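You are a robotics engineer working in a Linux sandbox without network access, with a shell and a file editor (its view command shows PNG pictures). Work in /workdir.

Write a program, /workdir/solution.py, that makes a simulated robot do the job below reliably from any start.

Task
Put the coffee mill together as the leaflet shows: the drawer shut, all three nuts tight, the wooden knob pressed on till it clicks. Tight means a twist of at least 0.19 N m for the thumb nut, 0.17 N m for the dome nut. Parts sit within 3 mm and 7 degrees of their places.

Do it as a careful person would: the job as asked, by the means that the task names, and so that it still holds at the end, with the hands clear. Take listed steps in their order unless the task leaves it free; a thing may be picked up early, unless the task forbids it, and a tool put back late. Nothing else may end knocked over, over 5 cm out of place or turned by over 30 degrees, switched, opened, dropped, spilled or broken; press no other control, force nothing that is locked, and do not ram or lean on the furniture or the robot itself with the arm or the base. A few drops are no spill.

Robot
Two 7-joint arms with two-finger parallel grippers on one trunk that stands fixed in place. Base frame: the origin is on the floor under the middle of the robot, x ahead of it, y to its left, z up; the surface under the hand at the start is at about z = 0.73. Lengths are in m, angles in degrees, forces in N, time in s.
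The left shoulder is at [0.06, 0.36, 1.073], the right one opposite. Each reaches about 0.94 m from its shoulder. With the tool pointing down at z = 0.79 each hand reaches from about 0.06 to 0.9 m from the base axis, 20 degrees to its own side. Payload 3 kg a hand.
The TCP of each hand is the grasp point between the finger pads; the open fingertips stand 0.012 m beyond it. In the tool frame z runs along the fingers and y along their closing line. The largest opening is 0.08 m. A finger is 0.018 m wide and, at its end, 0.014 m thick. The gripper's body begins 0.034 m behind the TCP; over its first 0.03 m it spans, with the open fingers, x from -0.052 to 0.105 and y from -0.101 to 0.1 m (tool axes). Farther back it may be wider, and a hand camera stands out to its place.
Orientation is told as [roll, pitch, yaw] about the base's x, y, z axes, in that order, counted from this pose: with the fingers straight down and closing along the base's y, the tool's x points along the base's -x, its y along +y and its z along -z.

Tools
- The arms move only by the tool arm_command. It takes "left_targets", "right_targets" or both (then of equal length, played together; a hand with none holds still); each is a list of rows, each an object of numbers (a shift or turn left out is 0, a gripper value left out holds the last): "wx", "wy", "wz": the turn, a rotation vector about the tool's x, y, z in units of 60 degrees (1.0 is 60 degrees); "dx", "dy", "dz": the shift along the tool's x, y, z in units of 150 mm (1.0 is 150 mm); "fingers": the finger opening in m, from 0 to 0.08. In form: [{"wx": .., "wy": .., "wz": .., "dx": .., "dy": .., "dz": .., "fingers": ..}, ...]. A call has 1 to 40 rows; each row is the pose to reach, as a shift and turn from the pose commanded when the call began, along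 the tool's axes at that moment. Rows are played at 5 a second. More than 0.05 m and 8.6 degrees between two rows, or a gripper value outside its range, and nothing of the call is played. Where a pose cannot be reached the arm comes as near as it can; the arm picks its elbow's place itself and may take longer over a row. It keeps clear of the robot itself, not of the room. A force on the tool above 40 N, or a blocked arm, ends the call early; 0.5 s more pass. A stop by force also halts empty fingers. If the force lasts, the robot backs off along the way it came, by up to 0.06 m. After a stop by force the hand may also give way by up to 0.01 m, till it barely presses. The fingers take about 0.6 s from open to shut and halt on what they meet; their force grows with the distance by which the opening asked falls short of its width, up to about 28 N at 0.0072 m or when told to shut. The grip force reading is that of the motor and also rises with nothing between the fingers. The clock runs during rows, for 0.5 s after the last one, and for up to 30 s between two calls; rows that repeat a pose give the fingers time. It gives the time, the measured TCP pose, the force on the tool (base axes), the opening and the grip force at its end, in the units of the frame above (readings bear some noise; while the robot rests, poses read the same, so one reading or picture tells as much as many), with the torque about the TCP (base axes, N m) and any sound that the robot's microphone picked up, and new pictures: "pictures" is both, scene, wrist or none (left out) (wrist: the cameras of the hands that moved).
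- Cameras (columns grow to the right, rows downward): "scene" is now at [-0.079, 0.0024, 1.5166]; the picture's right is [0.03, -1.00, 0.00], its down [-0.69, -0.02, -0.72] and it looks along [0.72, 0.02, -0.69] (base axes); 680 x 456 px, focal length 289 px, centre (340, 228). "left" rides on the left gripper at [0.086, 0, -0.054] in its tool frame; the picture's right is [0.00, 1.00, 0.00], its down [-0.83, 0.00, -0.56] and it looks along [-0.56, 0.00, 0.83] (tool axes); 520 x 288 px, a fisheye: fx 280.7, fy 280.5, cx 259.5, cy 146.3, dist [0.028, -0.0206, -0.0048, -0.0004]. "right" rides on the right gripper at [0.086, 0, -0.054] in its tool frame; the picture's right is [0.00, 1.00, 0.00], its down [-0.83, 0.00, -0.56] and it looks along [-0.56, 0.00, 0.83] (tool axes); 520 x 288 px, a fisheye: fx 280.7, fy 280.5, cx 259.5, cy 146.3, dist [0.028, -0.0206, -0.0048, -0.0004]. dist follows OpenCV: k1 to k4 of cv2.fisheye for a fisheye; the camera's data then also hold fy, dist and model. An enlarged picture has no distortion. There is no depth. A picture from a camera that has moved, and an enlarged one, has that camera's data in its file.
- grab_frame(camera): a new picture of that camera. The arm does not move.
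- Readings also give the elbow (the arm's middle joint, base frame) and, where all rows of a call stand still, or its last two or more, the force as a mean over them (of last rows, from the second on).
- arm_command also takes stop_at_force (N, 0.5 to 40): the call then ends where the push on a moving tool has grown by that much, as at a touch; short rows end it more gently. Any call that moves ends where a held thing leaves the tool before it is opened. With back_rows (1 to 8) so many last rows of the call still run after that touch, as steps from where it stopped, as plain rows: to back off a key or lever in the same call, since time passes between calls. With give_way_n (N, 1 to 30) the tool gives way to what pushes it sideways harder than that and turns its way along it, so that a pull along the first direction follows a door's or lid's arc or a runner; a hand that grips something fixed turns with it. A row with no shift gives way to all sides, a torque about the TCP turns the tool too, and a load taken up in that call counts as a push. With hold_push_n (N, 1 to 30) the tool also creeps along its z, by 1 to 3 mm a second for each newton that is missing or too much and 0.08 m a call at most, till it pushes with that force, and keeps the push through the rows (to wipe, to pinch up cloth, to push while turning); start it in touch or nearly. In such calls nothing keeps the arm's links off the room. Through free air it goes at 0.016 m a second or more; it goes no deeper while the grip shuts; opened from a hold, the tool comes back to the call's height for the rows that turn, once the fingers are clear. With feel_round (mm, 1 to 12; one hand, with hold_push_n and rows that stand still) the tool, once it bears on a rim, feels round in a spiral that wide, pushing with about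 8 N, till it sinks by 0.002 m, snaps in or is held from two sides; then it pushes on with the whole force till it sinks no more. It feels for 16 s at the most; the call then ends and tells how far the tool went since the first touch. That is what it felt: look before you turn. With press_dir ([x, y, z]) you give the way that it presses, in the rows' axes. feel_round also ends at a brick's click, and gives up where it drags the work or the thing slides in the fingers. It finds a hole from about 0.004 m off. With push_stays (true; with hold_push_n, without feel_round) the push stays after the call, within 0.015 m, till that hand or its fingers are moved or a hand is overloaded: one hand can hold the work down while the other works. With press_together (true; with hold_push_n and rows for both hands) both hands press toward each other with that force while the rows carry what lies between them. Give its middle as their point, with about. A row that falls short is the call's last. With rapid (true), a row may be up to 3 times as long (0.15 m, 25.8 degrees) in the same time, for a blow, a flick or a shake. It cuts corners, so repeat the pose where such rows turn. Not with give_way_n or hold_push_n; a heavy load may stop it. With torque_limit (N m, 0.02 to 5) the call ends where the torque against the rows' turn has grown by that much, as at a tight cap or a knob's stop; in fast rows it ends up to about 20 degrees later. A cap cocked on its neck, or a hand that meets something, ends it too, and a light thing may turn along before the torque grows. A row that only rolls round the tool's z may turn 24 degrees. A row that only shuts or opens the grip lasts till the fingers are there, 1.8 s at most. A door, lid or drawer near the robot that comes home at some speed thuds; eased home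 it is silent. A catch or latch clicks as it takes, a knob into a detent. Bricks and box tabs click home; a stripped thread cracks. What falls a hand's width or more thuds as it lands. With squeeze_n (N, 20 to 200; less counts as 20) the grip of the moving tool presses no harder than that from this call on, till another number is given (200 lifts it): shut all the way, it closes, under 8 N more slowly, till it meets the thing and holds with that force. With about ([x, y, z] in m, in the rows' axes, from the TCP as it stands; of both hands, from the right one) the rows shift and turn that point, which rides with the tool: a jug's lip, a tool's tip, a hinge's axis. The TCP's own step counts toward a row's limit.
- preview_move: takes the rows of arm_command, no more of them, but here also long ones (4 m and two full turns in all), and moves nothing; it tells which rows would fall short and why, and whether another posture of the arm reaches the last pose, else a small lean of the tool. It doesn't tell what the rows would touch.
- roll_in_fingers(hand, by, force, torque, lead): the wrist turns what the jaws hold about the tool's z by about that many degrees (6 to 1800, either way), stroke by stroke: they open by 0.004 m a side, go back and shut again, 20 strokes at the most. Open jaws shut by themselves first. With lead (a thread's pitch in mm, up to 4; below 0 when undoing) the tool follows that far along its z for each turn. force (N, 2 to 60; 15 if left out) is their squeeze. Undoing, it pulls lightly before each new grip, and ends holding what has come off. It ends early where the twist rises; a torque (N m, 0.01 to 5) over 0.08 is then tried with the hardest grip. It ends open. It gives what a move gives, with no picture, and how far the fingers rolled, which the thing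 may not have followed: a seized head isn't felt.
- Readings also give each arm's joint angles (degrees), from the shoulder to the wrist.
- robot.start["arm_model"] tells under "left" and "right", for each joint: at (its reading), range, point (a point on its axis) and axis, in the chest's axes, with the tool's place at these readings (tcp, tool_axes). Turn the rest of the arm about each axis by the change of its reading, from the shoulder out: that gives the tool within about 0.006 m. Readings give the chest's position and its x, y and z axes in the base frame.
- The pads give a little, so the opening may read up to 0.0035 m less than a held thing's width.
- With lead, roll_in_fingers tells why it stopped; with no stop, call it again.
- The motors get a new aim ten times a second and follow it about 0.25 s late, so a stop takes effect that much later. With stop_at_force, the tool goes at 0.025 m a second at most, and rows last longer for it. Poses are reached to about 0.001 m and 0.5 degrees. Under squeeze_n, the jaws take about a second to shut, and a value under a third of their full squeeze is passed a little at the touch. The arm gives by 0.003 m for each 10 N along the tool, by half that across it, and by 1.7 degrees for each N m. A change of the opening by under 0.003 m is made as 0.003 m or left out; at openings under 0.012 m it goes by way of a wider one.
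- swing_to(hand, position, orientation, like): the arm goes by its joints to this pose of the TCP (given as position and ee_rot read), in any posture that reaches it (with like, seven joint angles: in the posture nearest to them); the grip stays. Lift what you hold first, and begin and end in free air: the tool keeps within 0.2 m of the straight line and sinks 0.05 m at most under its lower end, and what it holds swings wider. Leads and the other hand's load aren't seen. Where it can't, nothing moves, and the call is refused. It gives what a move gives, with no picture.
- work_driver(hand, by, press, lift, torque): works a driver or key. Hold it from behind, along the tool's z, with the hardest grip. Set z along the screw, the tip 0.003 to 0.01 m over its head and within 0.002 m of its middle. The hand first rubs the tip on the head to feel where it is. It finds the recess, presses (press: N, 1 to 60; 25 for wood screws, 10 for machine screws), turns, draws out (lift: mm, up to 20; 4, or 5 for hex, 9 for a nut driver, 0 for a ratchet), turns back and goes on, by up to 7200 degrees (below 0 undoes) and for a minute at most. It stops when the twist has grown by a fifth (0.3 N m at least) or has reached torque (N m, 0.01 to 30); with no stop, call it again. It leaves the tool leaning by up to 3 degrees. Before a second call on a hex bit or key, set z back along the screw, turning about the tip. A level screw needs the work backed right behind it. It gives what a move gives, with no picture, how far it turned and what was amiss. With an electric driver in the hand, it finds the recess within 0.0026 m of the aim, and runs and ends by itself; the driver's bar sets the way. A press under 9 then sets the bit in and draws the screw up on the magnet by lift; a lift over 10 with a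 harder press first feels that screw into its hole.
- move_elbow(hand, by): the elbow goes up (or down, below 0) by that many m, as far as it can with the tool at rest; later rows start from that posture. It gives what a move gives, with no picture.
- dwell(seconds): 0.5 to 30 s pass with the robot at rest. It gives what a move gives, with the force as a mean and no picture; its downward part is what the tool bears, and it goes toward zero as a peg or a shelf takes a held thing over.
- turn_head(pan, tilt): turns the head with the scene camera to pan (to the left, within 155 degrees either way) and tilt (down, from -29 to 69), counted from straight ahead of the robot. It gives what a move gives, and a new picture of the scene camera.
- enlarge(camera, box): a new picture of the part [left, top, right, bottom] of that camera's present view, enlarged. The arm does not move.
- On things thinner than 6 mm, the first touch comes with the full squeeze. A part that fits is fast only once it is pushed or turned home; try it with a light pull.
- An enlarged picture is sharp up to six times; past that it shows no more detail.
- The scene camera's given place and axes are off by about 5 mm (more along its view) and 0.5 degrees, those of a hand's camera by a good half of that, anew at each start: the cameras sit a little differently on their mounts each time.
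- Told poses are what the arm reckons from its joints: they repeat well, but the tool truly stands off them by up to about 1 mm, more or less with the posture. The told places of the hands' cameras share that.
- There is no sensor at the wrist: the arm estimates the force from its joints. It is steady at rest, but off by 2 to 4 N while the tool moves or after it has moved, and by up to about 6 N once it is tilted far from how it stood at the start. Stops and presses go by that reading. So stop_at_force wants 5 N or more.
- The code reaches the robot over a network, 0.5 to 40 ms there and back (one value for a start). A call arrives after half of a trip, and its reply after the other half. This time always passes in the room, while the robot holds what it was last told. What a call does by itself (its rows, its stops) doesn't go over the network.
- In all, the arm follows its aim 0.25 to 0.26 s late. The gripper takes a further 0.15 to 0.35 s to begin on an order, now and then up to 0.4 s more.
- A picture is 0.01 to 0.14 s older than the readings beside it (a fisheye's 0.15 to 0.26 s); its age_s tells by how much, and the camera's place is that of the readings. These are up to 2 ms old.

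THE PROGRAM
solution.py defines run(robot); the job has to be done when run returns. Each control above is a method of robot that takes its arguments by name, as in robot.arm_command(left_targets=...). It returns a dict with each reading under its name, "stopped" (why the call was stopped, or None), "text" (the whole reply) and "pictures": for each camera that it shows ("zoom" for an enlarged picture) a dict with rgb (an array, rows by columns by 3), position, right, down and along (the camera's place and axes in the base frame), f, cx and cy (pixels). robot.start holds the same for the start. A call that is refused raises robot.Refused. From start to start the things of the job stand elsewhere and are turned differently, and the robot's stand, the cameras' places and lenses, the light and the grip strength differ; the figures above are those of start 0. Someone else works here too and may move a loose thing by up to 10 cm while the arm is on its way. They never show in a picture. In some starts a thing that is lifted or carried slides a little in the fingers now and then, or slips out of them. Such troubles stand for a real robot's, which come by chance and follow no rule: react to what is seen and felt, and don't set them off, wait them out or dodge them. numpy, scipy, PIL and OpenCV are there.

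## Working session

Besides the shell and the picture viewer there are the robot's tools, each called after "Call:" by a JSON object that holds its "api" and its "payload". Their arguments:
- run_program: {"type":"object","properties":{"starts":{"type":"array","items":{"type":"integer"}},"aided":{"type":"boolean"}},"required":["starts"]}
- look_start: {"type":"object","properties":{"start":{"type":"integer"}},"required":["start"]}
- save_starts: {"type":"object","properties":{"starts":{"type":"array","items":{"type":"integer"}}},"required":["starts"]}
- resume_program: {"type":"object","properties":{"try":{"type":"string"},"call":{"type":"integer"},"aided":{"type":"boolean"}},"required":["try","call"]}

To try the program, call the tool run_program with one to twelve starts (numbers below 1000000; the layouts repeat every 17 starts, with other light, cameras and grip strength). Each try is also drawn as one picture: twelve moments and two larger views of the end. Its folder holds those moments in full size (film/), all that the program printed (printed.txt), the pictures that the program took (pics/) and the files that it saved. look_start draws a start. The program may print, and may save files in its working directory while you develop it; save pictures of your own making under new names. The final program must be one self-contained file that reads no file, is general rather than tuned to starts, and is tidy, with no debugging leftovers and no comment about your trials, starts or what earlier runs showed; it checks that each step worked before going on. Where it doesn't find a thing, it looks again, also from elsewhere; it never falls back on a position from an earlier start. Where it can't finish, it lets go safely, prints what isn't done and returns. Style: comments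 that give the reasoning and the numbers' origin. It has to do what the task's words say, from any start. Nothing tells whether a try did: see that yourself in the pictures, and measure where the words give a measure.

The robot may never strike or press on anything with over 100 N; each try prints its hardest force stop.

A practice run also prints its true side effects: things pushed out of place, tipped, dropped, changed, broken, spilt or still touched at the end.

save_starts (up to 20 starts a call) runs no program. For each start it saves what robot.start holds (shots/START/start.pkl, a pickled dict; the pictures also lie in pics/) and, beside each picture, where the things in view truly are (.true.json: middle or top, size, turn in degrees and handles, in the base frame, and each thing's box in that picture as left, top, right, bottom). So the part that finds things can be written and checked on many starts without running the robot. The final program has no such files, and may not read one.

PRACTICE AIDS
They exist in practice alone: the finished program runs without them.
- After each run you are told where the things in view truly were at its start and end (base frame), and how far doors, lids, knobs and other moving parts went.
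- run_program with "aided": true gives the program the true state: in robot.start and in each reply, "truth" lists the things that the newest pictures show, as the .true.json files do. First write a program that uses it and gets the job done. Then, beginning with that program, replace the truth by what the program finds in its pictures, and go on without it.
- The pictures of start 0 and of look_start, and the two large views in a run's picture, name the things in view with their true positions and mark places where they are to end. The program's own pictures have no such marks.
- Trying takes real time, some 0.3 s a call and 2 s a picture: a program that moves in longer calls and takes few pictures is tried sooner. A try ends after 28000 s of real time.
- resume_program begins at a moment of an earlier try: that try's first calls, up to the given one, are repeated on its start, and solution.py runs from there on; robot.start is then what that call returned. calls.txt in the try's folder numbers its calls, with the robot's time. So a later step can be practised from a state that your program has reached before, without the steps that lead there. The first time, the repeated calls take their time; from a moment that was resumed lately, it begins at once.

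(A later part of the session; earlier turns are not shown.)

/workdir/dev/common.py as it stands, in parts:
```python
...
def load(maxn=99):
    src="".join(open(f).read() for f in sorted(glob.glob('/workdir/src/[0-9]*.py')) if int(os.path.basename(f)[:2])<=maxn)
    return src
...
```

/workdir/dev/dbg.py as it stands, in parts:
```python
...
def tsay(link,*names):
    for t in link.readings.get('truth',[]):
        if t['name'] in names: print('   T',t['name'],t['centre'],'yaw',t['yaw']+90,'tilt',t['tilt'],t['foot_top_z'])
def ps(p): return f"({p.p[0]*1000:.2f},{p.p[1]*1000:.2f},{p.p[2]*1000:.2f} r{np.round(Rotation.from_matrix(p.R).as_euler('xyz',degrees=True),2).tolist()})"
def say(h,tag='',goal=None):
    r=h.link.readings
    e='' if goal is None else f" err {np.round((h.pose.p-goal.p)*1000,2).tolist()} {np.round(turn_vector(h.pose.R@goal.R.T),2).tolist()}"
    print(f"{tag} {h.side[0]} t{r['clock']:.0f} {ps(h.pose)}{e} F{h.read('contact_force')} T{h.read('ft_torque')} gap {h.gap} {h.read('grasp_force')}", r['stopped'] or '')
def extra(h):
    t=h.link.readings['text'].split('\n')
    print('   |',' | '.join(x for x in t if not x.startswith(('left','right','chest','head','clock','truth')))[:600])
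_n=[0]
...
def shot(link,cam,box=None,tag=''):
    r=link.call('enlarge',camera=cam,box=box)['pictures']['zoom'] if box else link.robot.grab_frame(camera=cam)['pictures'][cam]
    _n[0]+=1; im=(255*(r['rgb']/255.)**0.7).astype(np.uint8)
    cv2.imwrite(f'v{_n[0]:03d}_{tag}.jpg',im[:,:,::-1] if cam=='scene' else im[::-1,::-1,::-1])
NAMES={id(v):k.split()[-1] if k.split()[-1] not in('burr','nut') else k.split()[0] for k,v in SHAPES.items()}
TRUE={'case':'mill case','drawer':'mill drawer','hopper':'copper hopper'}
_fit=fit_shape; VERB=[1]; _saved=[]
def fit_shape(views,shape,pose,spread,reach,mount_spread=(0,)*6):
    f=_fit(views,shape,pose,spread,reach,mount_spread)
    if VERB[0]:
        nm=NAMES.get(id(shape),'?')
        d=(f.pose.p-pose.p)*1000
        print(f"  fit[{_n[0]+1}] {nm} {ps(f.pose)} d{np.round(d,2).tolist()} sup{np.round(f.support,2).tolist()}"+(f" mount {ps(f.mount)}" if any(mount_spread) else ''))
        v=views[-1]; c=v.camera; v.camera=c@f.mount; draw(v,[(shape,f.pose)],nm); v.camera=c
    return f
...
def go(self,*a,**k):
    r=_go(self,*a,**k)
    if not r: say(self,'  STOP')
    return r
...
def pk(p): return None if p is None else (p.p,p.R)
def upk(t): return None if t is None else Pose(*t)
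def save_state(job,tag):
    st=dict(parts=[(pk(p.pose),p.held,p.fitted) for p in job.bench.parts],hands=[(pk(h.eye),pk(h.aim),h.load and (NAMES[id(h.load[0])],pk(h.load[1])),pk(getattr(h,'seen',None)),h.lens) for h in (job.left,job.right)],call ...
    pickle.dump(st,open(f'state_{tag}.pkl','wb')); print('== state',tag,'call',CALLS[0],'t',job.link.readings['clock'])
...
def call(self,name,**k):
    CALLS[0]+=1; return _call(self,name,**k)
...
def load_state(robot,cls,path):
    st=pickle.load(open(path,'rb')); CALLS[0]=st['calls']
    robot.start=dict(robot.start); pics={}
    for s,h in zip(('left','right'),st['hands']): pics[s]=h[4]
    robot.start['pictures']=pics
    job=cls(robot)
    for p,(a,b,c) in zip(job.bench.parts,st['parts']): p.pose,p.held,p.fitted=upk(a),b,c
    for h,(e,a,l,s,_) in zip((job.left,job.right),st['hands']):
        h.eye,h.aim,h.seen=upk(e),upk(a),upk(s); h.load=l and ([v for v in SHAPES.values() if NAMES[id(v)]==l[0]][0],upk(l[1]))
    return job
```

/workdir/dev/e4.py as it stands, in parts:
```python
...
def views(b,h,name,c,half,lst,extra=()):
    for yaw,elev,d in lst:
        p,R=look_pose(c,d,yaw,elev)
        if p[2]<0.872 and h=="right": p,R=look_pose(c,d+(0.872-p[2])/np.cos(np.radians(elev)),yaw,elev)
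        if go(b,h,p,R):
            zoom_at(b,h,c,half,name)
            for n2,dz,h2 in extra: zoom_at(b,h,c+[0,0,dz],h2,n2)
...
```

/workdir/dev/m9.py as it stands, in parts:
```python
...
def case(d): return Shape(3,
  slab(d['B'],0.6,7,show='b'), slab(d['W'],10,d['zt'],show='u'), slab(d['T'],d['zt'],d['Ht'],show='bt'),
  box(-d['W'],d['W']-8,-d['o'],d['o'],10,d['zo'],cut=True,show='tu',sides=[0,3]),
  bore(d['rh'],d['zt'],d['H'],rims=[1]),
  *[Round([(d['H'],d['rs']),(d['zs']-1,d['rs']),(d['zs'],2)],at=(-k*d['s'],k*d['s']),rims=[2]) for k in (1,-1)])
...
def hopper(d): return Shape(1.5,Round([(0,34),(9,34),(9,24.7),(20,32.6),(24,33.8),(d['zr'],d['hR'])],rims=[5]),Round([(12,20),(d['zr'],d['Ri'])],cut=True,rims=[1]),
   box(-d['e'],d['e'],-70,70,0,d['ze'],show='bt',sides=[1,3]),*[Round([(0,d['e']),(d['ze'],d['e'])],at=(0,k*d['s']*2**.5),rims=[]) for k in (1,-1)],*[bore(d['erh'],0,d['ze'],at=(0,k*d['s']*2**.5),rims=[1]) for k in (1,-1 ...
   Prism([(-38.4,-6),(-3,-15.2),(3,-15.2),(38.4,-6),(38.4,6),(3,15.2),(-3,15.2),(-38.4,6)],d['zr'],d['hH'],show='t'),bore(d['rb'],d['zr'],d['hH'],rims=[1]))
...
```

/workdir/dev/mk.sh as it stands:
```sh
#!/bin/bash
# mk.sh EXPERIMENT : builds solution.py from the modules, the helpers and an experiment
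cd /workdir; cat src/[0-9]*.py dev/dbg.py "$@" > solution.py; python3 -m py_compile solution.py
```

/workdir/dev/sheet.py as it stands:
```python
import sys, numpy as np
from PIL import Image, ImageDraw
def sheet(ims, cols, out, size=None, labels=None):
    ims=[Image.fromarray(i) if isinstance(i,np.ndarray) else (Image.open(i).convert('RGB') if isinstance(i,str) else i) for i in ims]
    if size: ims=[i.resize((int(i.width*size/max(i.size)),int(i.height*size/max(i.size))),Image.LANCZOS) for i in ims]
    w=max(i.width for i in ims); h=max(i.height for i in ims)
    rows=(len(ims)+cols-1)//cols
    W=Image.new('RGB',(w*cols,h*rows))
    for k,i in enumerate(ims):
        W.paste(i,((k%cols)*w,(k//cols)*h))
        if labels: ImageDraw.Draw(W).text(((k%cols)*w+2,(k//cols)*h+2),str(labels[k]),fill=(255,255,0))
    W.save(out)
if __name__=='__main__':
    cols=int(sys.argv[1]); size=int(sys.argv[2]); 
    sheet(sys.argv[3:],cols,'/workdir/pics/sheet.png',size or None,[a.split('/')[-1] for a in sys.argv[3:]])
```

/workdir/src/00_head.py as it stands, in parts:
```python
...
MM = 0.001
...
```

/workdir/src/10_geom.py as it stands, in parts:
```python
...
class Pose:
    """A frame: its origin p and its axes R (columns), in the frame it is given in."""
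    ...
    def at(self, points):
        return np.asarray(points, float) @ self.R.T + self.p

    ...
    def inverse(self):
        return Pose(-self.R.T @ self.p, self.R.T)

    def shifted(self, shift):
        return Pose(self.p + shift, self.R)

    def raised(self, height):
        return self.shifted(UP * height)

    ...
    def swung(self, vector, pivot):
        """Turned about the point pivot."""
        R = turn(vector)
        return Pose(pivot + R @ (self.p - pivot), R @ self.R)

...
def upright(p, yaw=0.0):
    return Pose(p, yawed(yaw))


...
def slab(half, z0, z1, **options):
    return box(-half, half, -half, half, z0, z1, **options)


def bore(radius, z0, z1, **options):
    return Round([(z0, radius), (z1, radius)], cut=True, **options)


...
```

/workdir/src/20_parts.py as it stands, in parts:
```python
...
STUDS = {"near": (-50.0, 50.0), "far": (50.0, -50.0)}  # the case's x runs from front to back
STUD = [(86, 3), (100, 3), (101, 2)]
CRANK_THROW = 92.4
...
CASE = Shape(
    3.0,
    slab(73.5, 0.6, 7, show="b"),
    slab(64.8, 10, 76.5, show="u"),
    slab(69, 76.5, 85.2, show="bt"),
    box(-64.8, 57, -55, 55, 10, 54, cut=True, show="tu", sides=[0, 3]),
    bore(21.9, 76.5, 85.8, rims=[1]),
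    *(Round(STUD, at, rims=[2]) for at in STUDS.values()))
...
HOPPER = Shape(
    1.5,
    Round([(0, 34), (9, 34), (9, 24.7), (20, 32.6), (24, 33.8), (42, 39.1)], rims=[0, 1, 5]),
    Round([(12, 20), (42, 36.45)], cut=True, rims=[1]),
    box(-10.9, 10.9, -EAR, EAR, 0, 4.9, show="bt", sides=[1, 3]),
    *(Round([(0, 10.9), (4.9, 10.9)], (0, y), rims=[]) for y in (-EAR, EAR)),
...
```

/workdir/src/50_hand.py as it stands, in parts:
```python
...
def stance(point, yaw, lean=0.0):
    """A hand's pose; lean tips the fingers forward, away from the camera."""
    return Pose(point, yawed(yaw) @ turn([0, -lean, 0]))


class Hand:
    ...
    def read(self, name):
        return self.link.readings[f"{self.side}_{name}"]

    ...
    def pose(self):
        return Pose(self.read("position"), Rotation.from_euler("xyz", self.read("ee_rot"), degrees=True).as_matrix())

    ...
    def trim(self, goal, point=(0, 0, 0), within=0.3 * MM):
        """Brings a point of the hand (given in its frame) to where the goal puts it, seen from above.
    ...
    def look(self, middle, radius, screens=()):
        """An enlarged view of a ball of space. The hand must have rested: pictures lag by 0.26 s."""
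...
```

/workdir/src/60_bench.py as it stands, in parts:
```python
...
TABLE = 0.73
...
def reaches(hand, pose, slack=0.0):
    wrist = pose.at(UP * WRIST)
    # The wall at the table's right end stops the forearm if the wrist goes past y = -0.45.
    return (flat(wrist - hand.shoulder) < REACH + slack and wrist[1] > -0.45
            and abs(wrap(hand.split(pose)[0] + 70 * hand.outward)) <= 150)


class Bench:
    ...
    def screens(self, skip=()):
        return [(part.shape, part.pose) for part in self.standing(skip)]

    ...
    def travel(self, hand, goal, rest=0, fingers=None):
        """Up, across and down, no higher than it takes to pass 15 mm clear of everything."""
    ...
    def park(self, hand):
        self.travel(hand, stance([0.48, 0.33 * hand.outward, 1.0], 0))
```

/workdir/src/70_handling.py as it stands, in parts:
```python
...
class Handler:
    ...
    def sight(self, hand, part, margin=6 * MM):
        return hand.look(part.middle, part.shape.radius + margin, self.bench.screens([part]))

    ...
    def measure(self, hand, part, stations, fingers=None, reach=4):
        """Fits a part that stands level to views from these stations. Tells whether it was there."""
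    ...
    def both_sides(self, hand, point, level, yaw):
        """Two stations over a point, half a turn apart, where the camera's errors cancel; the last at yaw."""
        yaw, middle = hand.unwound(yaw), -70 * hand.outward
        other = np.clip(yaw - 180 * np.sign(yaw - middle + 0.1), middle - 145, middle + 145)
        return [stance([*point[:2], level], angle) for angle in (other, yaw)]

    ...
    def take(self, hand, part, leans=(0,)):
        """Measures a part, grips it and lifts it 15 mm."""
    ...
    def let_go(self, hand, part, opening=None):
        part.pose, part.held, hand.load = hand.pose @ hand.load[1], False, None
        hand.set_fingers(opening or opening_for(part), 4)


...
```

Call:
{"api": "resume_program", "payload": {"try": "014_start0", "call": 48, "aided": true}}

```text
start 0: the program ran to its end; ended at 236 s after 86 calls; force stops 0; side effects: none; picture: runs/015_start0/film.png
truly, at the start (base frame, m): mill case middle [0.783, -0.041, 0.78], turned -117.0 degrees; mill drawer middle [0.632, 0.194, 0.753], turned -83.0 degrees; ring burr middle [0.616, -0.068, 0.742], turned -84.0 degrees; cone burr middle [0.604, -0.199, 0.787], turned -89.0 degrees; copper hopper middle [0.818, 0.169, 0.753], turned -71.0 degrees; brass bush middle [0.634, -0.135, 0.736], turned -117.0 degrees; setting ring middle [0.693, -0.293, 0.734], turned -83.0 degrees; steel collar middle [0.605, -0.297, 0.735], turned -72.0 degrees; crank middle [0.747, -0.256, 0.743], turned -93.0 degrees; thumb nut middle [0.596, 0.309, 0.741], turned -80.0 degrees; thumb nut middle [0.763, 0.297, 0.741], turned -89.0 degrees; dome nut middle [0.779, -0.36, 0.741], turned -83.0 degrees; wooden knob middle [0.927, -0.17, 0.75], turned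 -80.0 degrees
truly, at the end (base frame, m): mill case middle [0.686, 0.084, 0.78], turned -105.0 degrees; mill drawer middle [0.666, 0.09, 0.763], turned -105.0 degrees; ring burr middle [0.687, 0.085, 0.811], turned -101.0 degrees; cone burr middle [0.686, 0.085, 0.85], turned -106.0 degrees; copper hopper middle [0.818, 0.169, 0.753], turned -71.0 degrees; brass bush middle [0.634, -0.135, 0.736], turned -117.0 degrees; setting ring middle [0.693, -0.293, 0.734], turned -83.0 degrees; steel collar middle [0.605, -0.297, 0.735], turned -72.0 degrees; crank middle [0.747, -0.256, 0.743], turned -93.0 degrees; thumb nut middle [0.596, 0.309, 0.741], turned -80.0 degrees; thumb nut middle [0.763, 0.297, 0.741], turned -89.0 degrees; dome nut middle [0.779, -0.36, 0.741], turned -83.0 degrees; wooden knob middle [0.927, -0.17, 0.75], turned -80.0 degrees; black lead middle [0.656, 0.534, 0.732]; leaflet middle [1.073, -0.073, 0.863], turned -90.0 degrees; black plug middle [0.778, 0.486, 0.736], turned -90.0 degrees
] sup[0.82, 0.84]
  fit[16] ring (-0.39,0.03,-29.79 r[0.17, 0.3, -36.8]) d[-0.13, 0.03, -0.01] sup[0.92]
  fit[17] ring (-0.39,0.03,-29.79 r[0.17, 0.3, -36.8]) d[-0.13, 0.03, -0.01] sup[0.92]
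  fit[18] ring (0.40,-0.08,-30.22 r[0.47, -0.82, -36.8]) d[-1.89, -0.08, 0.53] sup[0.88]
 geom (-0.27,0.00,-29.78 r[-0.06, 0.08, -36.8]) 
 seen0 (-0.34,-0.03,-29.52 r[0.02, 0.12, -36.8]) 
 seen1 (-0.39,0.03,-29.79 r[0.17, 0.3, -36.8])
ring burr r t188 (687.00,84.90,829.60 r[0.1, -0.2, 30.1]) err [0.55, 0.19, 0.2] [0.19, -0.12, 0.1] F[0.1, -0.2, 3.4] T[0.16, 0.01, 0.17] gap 0.0524 26.5 
   T mill case [0.686, 0.084, 0.78] yaw -15.0 tilt 0 [0.73, 0.831]
   T ring burr [0.687, 0.085, 0.811] yaw -11.0 tilt 0 [0.799, 0.823]
  fit[19] ring (686.81,84.97,799.71 r[0.14, -0.02, -6.7]) d[-0.03, 0.1, -0.11] sup[0.99]
== state ring call 111 t 190.9
  fit[20] cone (603.98,-198.99,730.25 r[0.0, 0.0, 1.71]) d[-0.02, 0.01, 0.25] sup[0.86, 0.78]
  fit[21] cone (604.74,-198.56,730.25 r[0.0, 0.0, 1.71]) d[0.76, 0.43, 0.0] sup[0.79]
  fit[22] cone (0.38,0.05,-87.79 r[-0.05, 0.26, -30.57]) d[0.59, 0.2, 0.26] sup[0.84]
  fit[23] cone (-0.27,-0.16,-84.06 r[2.28, -3.35, -30.63]) d[0.03, -0.0, -0.26] sup[0.8]
  fit[24] cone (2.96,0.03,-88.05 r[0.88, -1.37, -30.56]) d[-0.14, 0.19, -0.02] sup[0.81]
gap 0.01
  fit[25] case (686.34,84.54,729.43 r[0.0, 0.0, -15.17]) d[0.12, -0.04, -0.2] sup[0.83, 0.81]
-14.579211734163486
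  fit[26] cone (0.33,0.09,-87.83 r[-0.05, 0.33, -30.58]) d[0.54, 0.24, 0.22] sup[0.83]
  fit[27] cone (3.83,0.15,-88.19 r[1.28, -1.88, -30.5]) d[-0.57, 0.3, -0.25] sup[0.72]
  fit[28] cone (4.58,0.08,-86.99 r[1.93, -3.09, -30.48]) d[-0.12, 0.23, -0.19] sup[0.63]
 geom (-0.21,-0.15,-88.05 r[-0.09, -0.05, -30.59]) 
 seen0 (0.38,0.05,-87.79 r[-0.05, 0.26, -30.57]) 
 seen1 (0.33,0.09,-87.83 r[-0.05, 0.33, -30.58])
cone burr r t233 (686.60,84.60,881.10 r[-0.0, -0.1, 15.5]) err [0.1, -0.15, 0.62] [0.03, -0.1, 0.08] F[2.3, -1.4, 4.5] T[0.18, 0.17, 0.18] gap 0.01 28.2 
   T mill case [0.686, 0.084, 0.78] yaw -15.0 tilt 0 [0.73, 0.831]
   T ring burr [0.687, 0.085, 0.811] yaw -11.0 tilt 0 [0.799, 0.823]
   T cone burr [0.686, 0.085, 0.85] yaw -16.0 tilt 0 [0.793, 0.907]
   T mill case [0.686, 0.084, 0.78] yaw -15.0 tilt 0 [0.73, 0.831]
   T ring burr [0.687, 0.085, 0.811] yaw -11.0 tilt 0 [0.799, 0.823]
   T cone burr [0.686, 0.085, 0.85] yaw -16.0 tilt 0 [0.793, 0.907]
  fit[29] cone (686.63,84.88,793.29 r[0.04, 0.16, -14.84]) d[0.04, 0.45, 0.25] sup[0.91]
== state cone call 134 t 236.2
```

```bash
cd /workdir/runs/015_start0; grep -v "^   | $" printed.txt | head -34 | cut -c1-150; python3 ../../dev/sheet.py 4 400 v005*.jpg v007*.jpg v008*.jpg v016* v019* v025* v026* v029*
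```

```text
  fit[1] case (682.19,84.75,729.81 r[0.0, 0.0, -14.97]) d[2.19, -0.25, -0.19] sup[0.79, 0.8]
  fit[2] drawer (-37.38,-51.63,-28.30 r[0.16, 14.94, 0.17]) d[-0.96, 0.15, -0.55] sup[0.66]
  fit[3] drawer (-37.81,-51.65,-28.66 r[0.15, 17.13, -0.13]) d[0.02, 0.13, 0.14] sup[0.79]
  fit[4] drawer (-37.62,-51.68,-29.01 r[0.01, 17.0, -0.29]) d[-0.48, 0.1, 0.77] sup[0.83]
  fit[5] case (682.25,85.35,728.77 r[0.0, 0.0, -15.19]) d[0.06, 0.6, -1.05] sup[0.9]
  fit[6] case (668.86,88.55,729.73 r[0.0, 0.0, -15.04]) d[0.19, 0.18, -0.08] sup[0.58]
   T mill case [0.683, 0.085, 0.78] yaw -15.0 tilt 0 [0.73, 0.831]
   T mill drawer [0.618, 0.102, 0.763] yaw -15.0 tilt 0 [0.74, 0.786]
-108 l t114 (577.70,112.30,767.60 r[0.0, -25.0, -15.0]) F[-1.1, 0.9, -2.0] T[-0.18, -0.19, -0.27] gap 0.0 22.0 
   T mill case [0.683, 0.085, 0.78] yaw -15.0 tilt 0 [0.73, 0.831]
   T mill drawer [0.658, 0.092, 0.763] yaw -15.0 tilt 0 [0.74, 0.786]
-104 l t115 (581.80,111.70,768.00 r[0.0, -25.1, -14.9]) F[-1.5, -0.5, -0.7] T[-0.02, -0.13, -0.15] gap 0.0 21.9 
   T mill case [0.683, 0.085, 0.78] yaw -15.0 tilt 0 [0.73, 0.831]
   T mill drawer [0.663, 0.091, 0.763] yaw -15.0 tilt 0 [0.74, 0.786]
-102 l t116 (583.70,110.90,767.90 r[0.0, -25.0, -15.0]) F[-2.6, 0.9, -2.0] T[-0.13, -0.08, -0.25] gap 0.0 21.5 
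   T mill case [0.684, 0.085, 0.78] yaw -15.0 tilt 0 [0.73, 0.831]
   T mill drawer [0.664, 0.09, 0.763] yaw -15.0 tilt 0 [0.74, 0.786]
-100 l t117 (585.40,110.70,768.20 r[0.0, -25.0, -14.9]) F[-1.6, 1.2, -1.2] T[-0.1, 0.07, -0.26] gap 0.0 22.1 
   T mill case [0.686, 0.084, 0.78] yaw -15.0 tilt 0 [0.73, 0.831]
   T mill drawer [0.666, 0.09, 0.763] yaw -15.0 tilt 0 [0.74, 0.786]
  fit[7] case (685.13,84.37,729.81 r[0.0, 0.0, -15.23]) d[2.94, -0.38, 0.0] sup[0.42]
  fit[8] drawer (623.10,101.59,739.97 r[0.0, 0.0, -15.2]) d[0.69, 0.14, 0.15] sup[0.55]
(-64.37,0.32,10.15 r[0.0, 0.0, 0.02])
  fit[9] case (686.03,84.40,729.81 r[0.01, -0.02, -15.22]) d[0.9, 0.03, 0.0] sup[0.95, 0.91, 0.96, 0.89, 0.94] mount (0.16,-0.18,-0.62 r[-0.24, -0.04,
== state drawer call 88 t 146.8
  fit[10] ring (615.69,-67.59,730.72 r[0.0, 0.0, 6.0]) d[0.18, 0.12, 0.72] sup[0.98, 0.98]
  fit[11] ring (615.81,-67.62,730.72 r[0.0, 0.0, 6.0]) d[0.12, -0.04, 0.0] sup[0.94]
  fit[12] ring (-0.34,-0.03,-29.52 r[0.02, 0.12, -36.8]) d[-0.07, -0.03, 0.25] sup[0.9]
  fit[13] ring (-0.34,-0.03,-29.52 r[0.02, 0.12, -36.8]) d[-0.07, -0.03, 0.25] sup[0.9]
  fit[14] ring (0.63,-0.00,-30.15 r[0.44, -0.83, -36.8]) d[-1.66, -0.0, 0.61] sup[0.9]
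gap 0.053
  fit[15] case (686.22,84.58,729.63 r[0.0, 0.0, -15.24]) d[0.19, 0.19, -0.19] sup[0.82, 0.84]
  fit[16] ring (-0.39,0.03,-29.79 r[0.17, 0.3, -36.8]) d[-0.13, 0.03, -0.01] sup[0.92]
  fit[17] ring (-0.39,0.03,-29.79 r[0.17, 0.3, -36.8]) d[-0.13, 0.03, -0.01] sup[0.92]
```

View /workdir/pics/sheet.png

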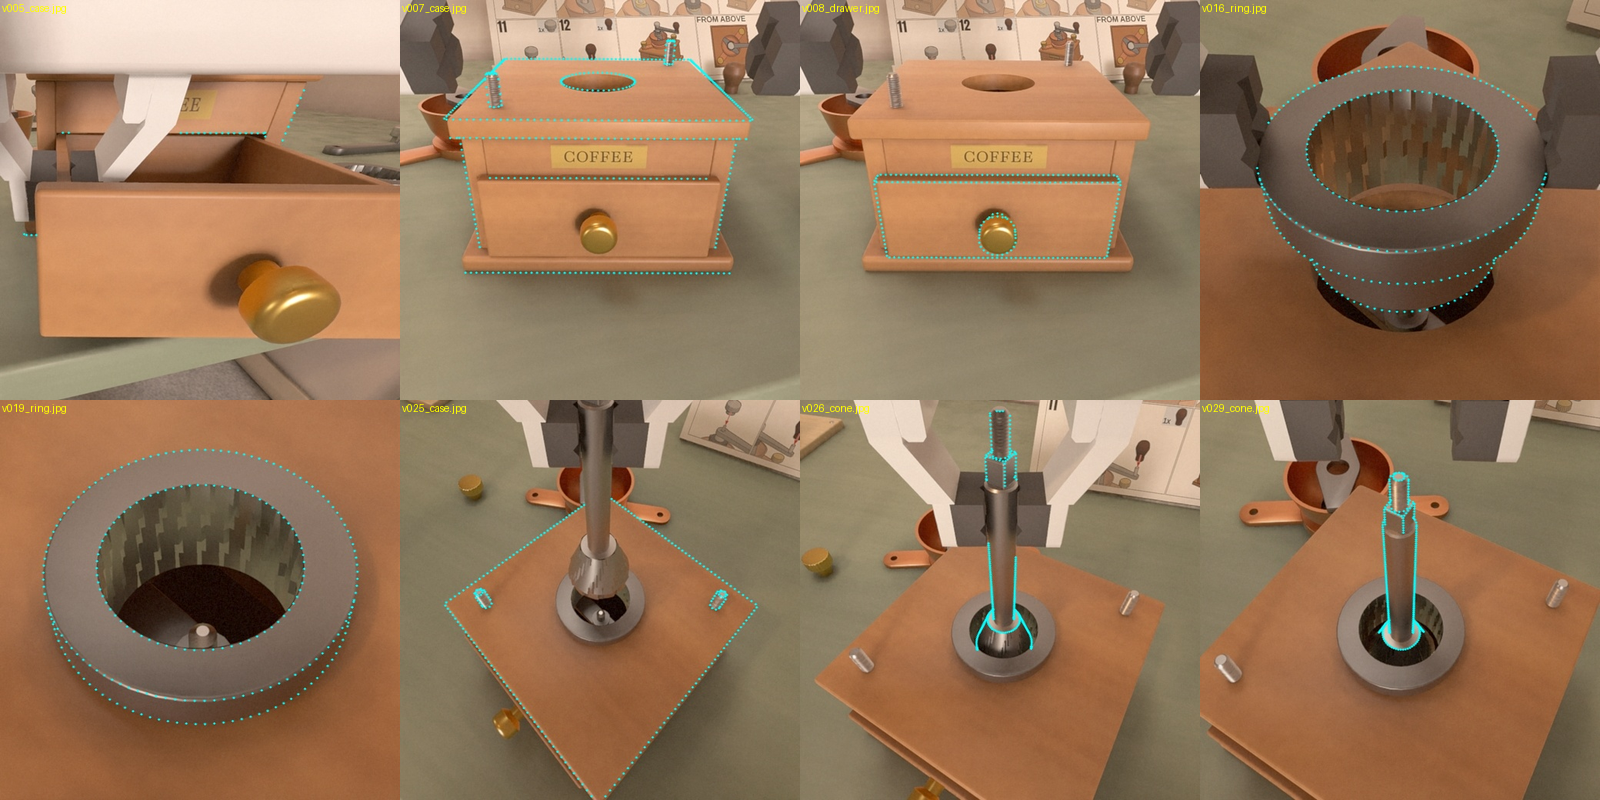

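```bash
cd /workdir; python3 - <<'E'
s=open('dev/dbg.py').read()
s=s.replace("""        v=views[-1]; c=v.camera""","""        if KEEP[0]: pickle.dump((nm,pk(f.pose),pk(f.mount),[(v.rgb,pk(v.camera),v.f,v.centre,[(NAMES.get(id(a)),pk(b)) for a,b in v.screens]) for v in views]),open(f'f{_n[0]+1:03d}_{nm}.pkl','wb'))
        v=views[-1]; c=v.camera""").replace("VERB=[1];","VERB=[1]; KEEP=[1];")
s=s.replace("h.lens) for h","h.lens,pk(h.told_eye)) for h").replace("for h,(e,a,l,s,_) in","for h,(e,a,l,s,_,*te) in").replace("        h.eye,h.aim,h.seen=","        h.told_eye=upk(te[0]) if te else Pose([-.086,0,.0544],Rotation.from_euler('xyz',[145.66,-0.06,89.95],degrees=True).as_matrix())\n        h.eye,h.aim,h.seen=")
s+='''
_inh=Handler.in_hand
def in_hand(self,h,part):
    VERB[0]=0; r=_inh(self,h,part); VERB[0]=1
    print('  in hand',part.name,'was',ps(h.load[1]),'seen',r and ps(r))
    return r
Handler.in_hand=in_hand
'''
open('dev/dbg.py','w').write(s)
s=open('src/20_parts.py').read()
s=s.replace("slab(69, 76.5, 85.2,","slab(69, 76.5, 84.7,").replace("bore(21.9, 76.5, 85.8,","bore(21.9, 76.5, 85.1,").replace("STUD = [(86, 3)","STUD = [(85, 3)")
open('src/20_parts.py','w').write(s)
E
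cat > dev/x6.py <<'E'
def lower(J,h,part,goal_of,entry,tip=(0,0,0),force=6,off=(0,0,0),cam=False):
    B=J.bench
    B.travel(h,goal_of().raised(entry+.006),rest=4)
    seen=J.in_hand(h,part)
    if cam: h.load=(part.shape,seen)
    g=goal_of().shifted(np.array(off)*MM)
    h.go(g.raised(entry+.002),stride=4*MM); h.trim(g.raised(entry+.002),h.load[1].at(tip))
    h.go(g.raised(-.0015),stride=3*MM,stop_at_force=force); say(h,part.name,g)
def run(robot):
    J=load_state(robot,Handler,'/workdir/runs/015_start0/state_cone.pkl'); B=J.bench; L,R=J.left,J.right; link=J.link
    B.case.pose=B.case.pose.raised(TABLE-B.case.pose.p[2])
    B.park(R)
    J.measure(L,B.case,J.both_sides(L,B.case.pose.p,TABLE+.21,-30))
    J.take(L,B.hopper,(-35,)); say(L,'hopper'); L.load=(HOPPER,L.seen)
    def goal():
        gs=[B.case.pose@upright([0,0,.085],a)@L.load[1].inverse() for a in (45,225)]
        return [g for g in gs if reaches(L,g)][0]
    g=goal().raised(.11); C=B.case.pose
    J.measure(L,B.case,[g.swung([0,0,70],C.p),g]); B.case.pose=C
    lower(J,L,B.hopper,goal,.092,cam=True); tsay(link,'mill case','copper hopper','cone burr'); shot(link,'left',None,'hop')
    J.let_go(L,B.hopper); L.go(L.aim.raised(.07),stride=10*MM,rest=4); tsay(link,'mill case','copper hopper','cone burr')
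    v=J.sight(L,B.hopper); fit_shape([v],HOPPER,B.hopper.pose,(2,2,2,0,0,2),2)
    save_state(J,'hopper')
    nut=B.thumb_nuts[0]
    J.take(L,nut); say(L,'nut')
    J.measure(L,B.case,J.both_sides(L,B.case.pose.p,TABLE+.225,-30))
    C=B.case.pose; fw=C.yaw-45
    stud=C.at([-.05,.05,.101])
    goal=lambda:stance(stud,fw+45)@upright(L.load[1].p).inverse()
    B.travel(L,goal().raised(.02),rest=4); J.in_hand(L,nut)
    v=L.look(stud,.03,B.screens([B.case])); fit_shape([v],CASE,C,(1,1,0,0,0,0),1)
    L.go(goal().raised(.002),stride=4*MM); L.trim(goal().raised(.002))
    L.go(goal().raised(-.012),stride=2*MM,stop_at_force=6); say(L,'on stud',goal()); tsay(link,'thumb nut')
    save_state(J,'nut_on')
    for by in (90,180,360):
        link.call('roll_in_fingers',hand='left',by=by,force=15,lead=1.0); say(L,f'roll {by}',goal()); extra(L); tsay(link,'thumb nut','mill case')
    shot(link,'left',None,'nut')
E
dev/mk.sh dev/x6.py
```

```text
(no output)
```

Call:
{"api": "resume_program", "payload": {"try": "015_start0", "call": 134, "aided": true}}

```text
start 0: the program crashed; ended at 251 s after 6 calls; force stops 0; side effects: none; picture: runs/016_start0/film.png
truly, at the start (base frame, m): mill case middle [0.783, -0.041, 0.78], turned -117.0 degrees; mill drawer middle [0.632, 0.194, 0.753], turned -83.0 degrees; ring burr middle [0.616, -0.068, 0.742], turned -84.0 degrees; cone burr middle [0.604, -0.199, 0.787], turned -89.0 degrees; copper hopper middle [0.818, 0.169, 0.753], turned -71.0 degrees; brass bush middle [0.634, -0.135, 0.736], turned -117.0 degrees; setting ring middle [0.693, -0.293, 0.734], turned -83.0 degrees; steel collar middle [0.605, -0.297, 0.735], turned -72.0 degrees; crank middle [0.747, -0.256, 0.743], turned -93.0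 degrees; thumb nut middle [0.596, 0.309, 0.741], turned -80.0 degrees; thumb nut middle [0.763, 0.297, 0.741], turned -89.0 degrees; dome nut middle [0.779, -0.36, 0.741], turned -83.0 degrees; wooden knob middle [0.927, -0.17, 0.75], turned -80.0 degrees
truly, at the end (base frame, m): mill case middle [0.742, 0.066, 0.78], turned -104.0 degrees; mill drawer middle [0.649, 0.088, 0.76], turned -103.0 degrees; ring burr middle [0.682, 0.084, 0.827], turned -95.0 degrees; cone burr middle [0.682, 0.084, 0.872], turned -115.0 degrees; copper hopper middle [0.8, 0.18, 0.753], turned -51.0 degrees; brass bush middle [0.634, -0.135, 0.736], turned -117.0 degrees; setting ring middle [0.693, -0.293, 0.734], turned -83.0 degrees; steel collar middle [0.605, -0.297, 0.735], turned -72.0 degrees; crank middle [0.747, -0.256, 0.743], turned -93.0 degrees; thumb nut middle [0.596, 0.309, 0.741], turned -80.0 degrees; thumb nut middle [0.763, 0.297, 0.741], turned -89.0 degrees; dome nut middle [0.779, -0.36, 0.741], turned -83.0 degrees; wooden knob middle [0.927, -0.17, 0.75], turned -80.0 degrees; leaflet middle [1.073, -0.073, 0.863], turned -90.0 degrees
  fit[1] case (684.21,80.78,729.91 r[0.0, 0.0, -14.53]) d[-2.13, -3.77, -0.09] sup[0.2, 0.29]
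Traceback (most recent call last):
  File "solution.py", line 955, in run
    J.take(L,B.hopper,(-35,)); say(L,'hopper'); L.load=(HOPPER,L.seen)
    ~~~~~~^^^^^^^^^^^^^^^^^^^
  File "solution.py", line 826, in take
    grip = self.grips(hand, part, leans)[0]
           ~~~~~~~~~~~~~~~~~~~~~~~~~~~~~^^^
IndexError: list index out of range
```

```bash
cd /workdir; ls; ls src dev runs; wc -l src/*; cat runs/016_start0/printed.txt | head -50; cat runs/016_start0/calls.txt | tail -40
```

```text
__pycache__
dev
pics
runs
shots
solution.py
src
start0
dev:
M15.pkl
common.py
dbg.py
dims.py
e1.py
e2.py
e3.py
e4.py
e5.py
joint.py
lib0.py
m1.py
m10.py
m2.py
m3.py
m4.py
m5.py
m6.py
m7.py
m8.py
m9.py
mL.npy
mL2.npy
mR.npy
mk.sh
sheet.py
x1.py
x2.py
x3.py
x4.py
x5.py
x6.py

runs:
002_start0
003_start0
004_start0
005_start0
006_start0
007_start15
008_start15
009_start15
010_start0
011_start0
012_start0
013_start0
014_start0
015_start0
016_start0

src:
00_head.py
10_geom.py
20_parts.py
30_view.py
40_fit.py
50_hand.py
60_bench.py
70_handling.py
    7 src/00_head.py
  229 src/10_geom.py
   75 src/20_parts.py
  104 src/30_view.py
   59 src/40_fit.py
  160 src/50_hand.py
   95 src/60_bench.py
  128 src/70_handling.py
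  857 total
  fit[1] case (684.21,80.78,729.91 r[0.0, 0.0, -14.53]) d[-2.13, -3.77, -0.09] sup[0.2, 0.29]
Traceback (most recent call last):
  File "solution.py", line 955, in run
    J.take(L,B.hopper,(-35,)); say(L,'hopper'); L.load=(HOPPER,L.seen)
    ~~~~~~^^^^^^^^^^^^^^^^^^^
  File "solution.py", line 826, in take
    grip = self.grips(hand, part, leans)[0]
           ~~~~~~~~~~~~~~~~~~~~~~~~~~~~~^^^
IndexError: list index out of range
101 174.4 s arm_command
102 174.4 s enlarge
103 180.7 s arm_command
104 180.7 s enlarge
105 182.9 s arm_command
106 182.9 s enlarge
107 184.2 s arm_command
108 185.3 s arm_command
109 187.0 s arm_command
110 188.7 s arm_command
111 188.7 s enlarge
112 195.4 s arm_command
113 195.4 s enlarge
114 202.0 s arm_command
115 202.0 s enlarge
116 203.9 s arm_command
117 203.9 s enlarge
118 206.5 s arm_command
119 208.6 s arm_command
120 210.3 s arm_command
121 210.4 s enlarge
122 212.0 s arm_command
123 218.3 s arm_command
124 218.3 s enlarge
125 224.6 s arm_command
126 224.7 s enlarge
127 227.1 s arm_command
128 227.1 s enlarge
129 228.4 s arm_command
130 229.3 s arm_command
131 230.4 s arm_command
132 231.9 s arm_command
133 233.6 s arm_command
134 233.6 s enlarge
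135 234.6 s arm_command
136 237.7 s arm_command
137 245.0 s arm_command
138 245.0 s enlarge
139 251.4 s arm_command
140 251.4 s enlarge
```

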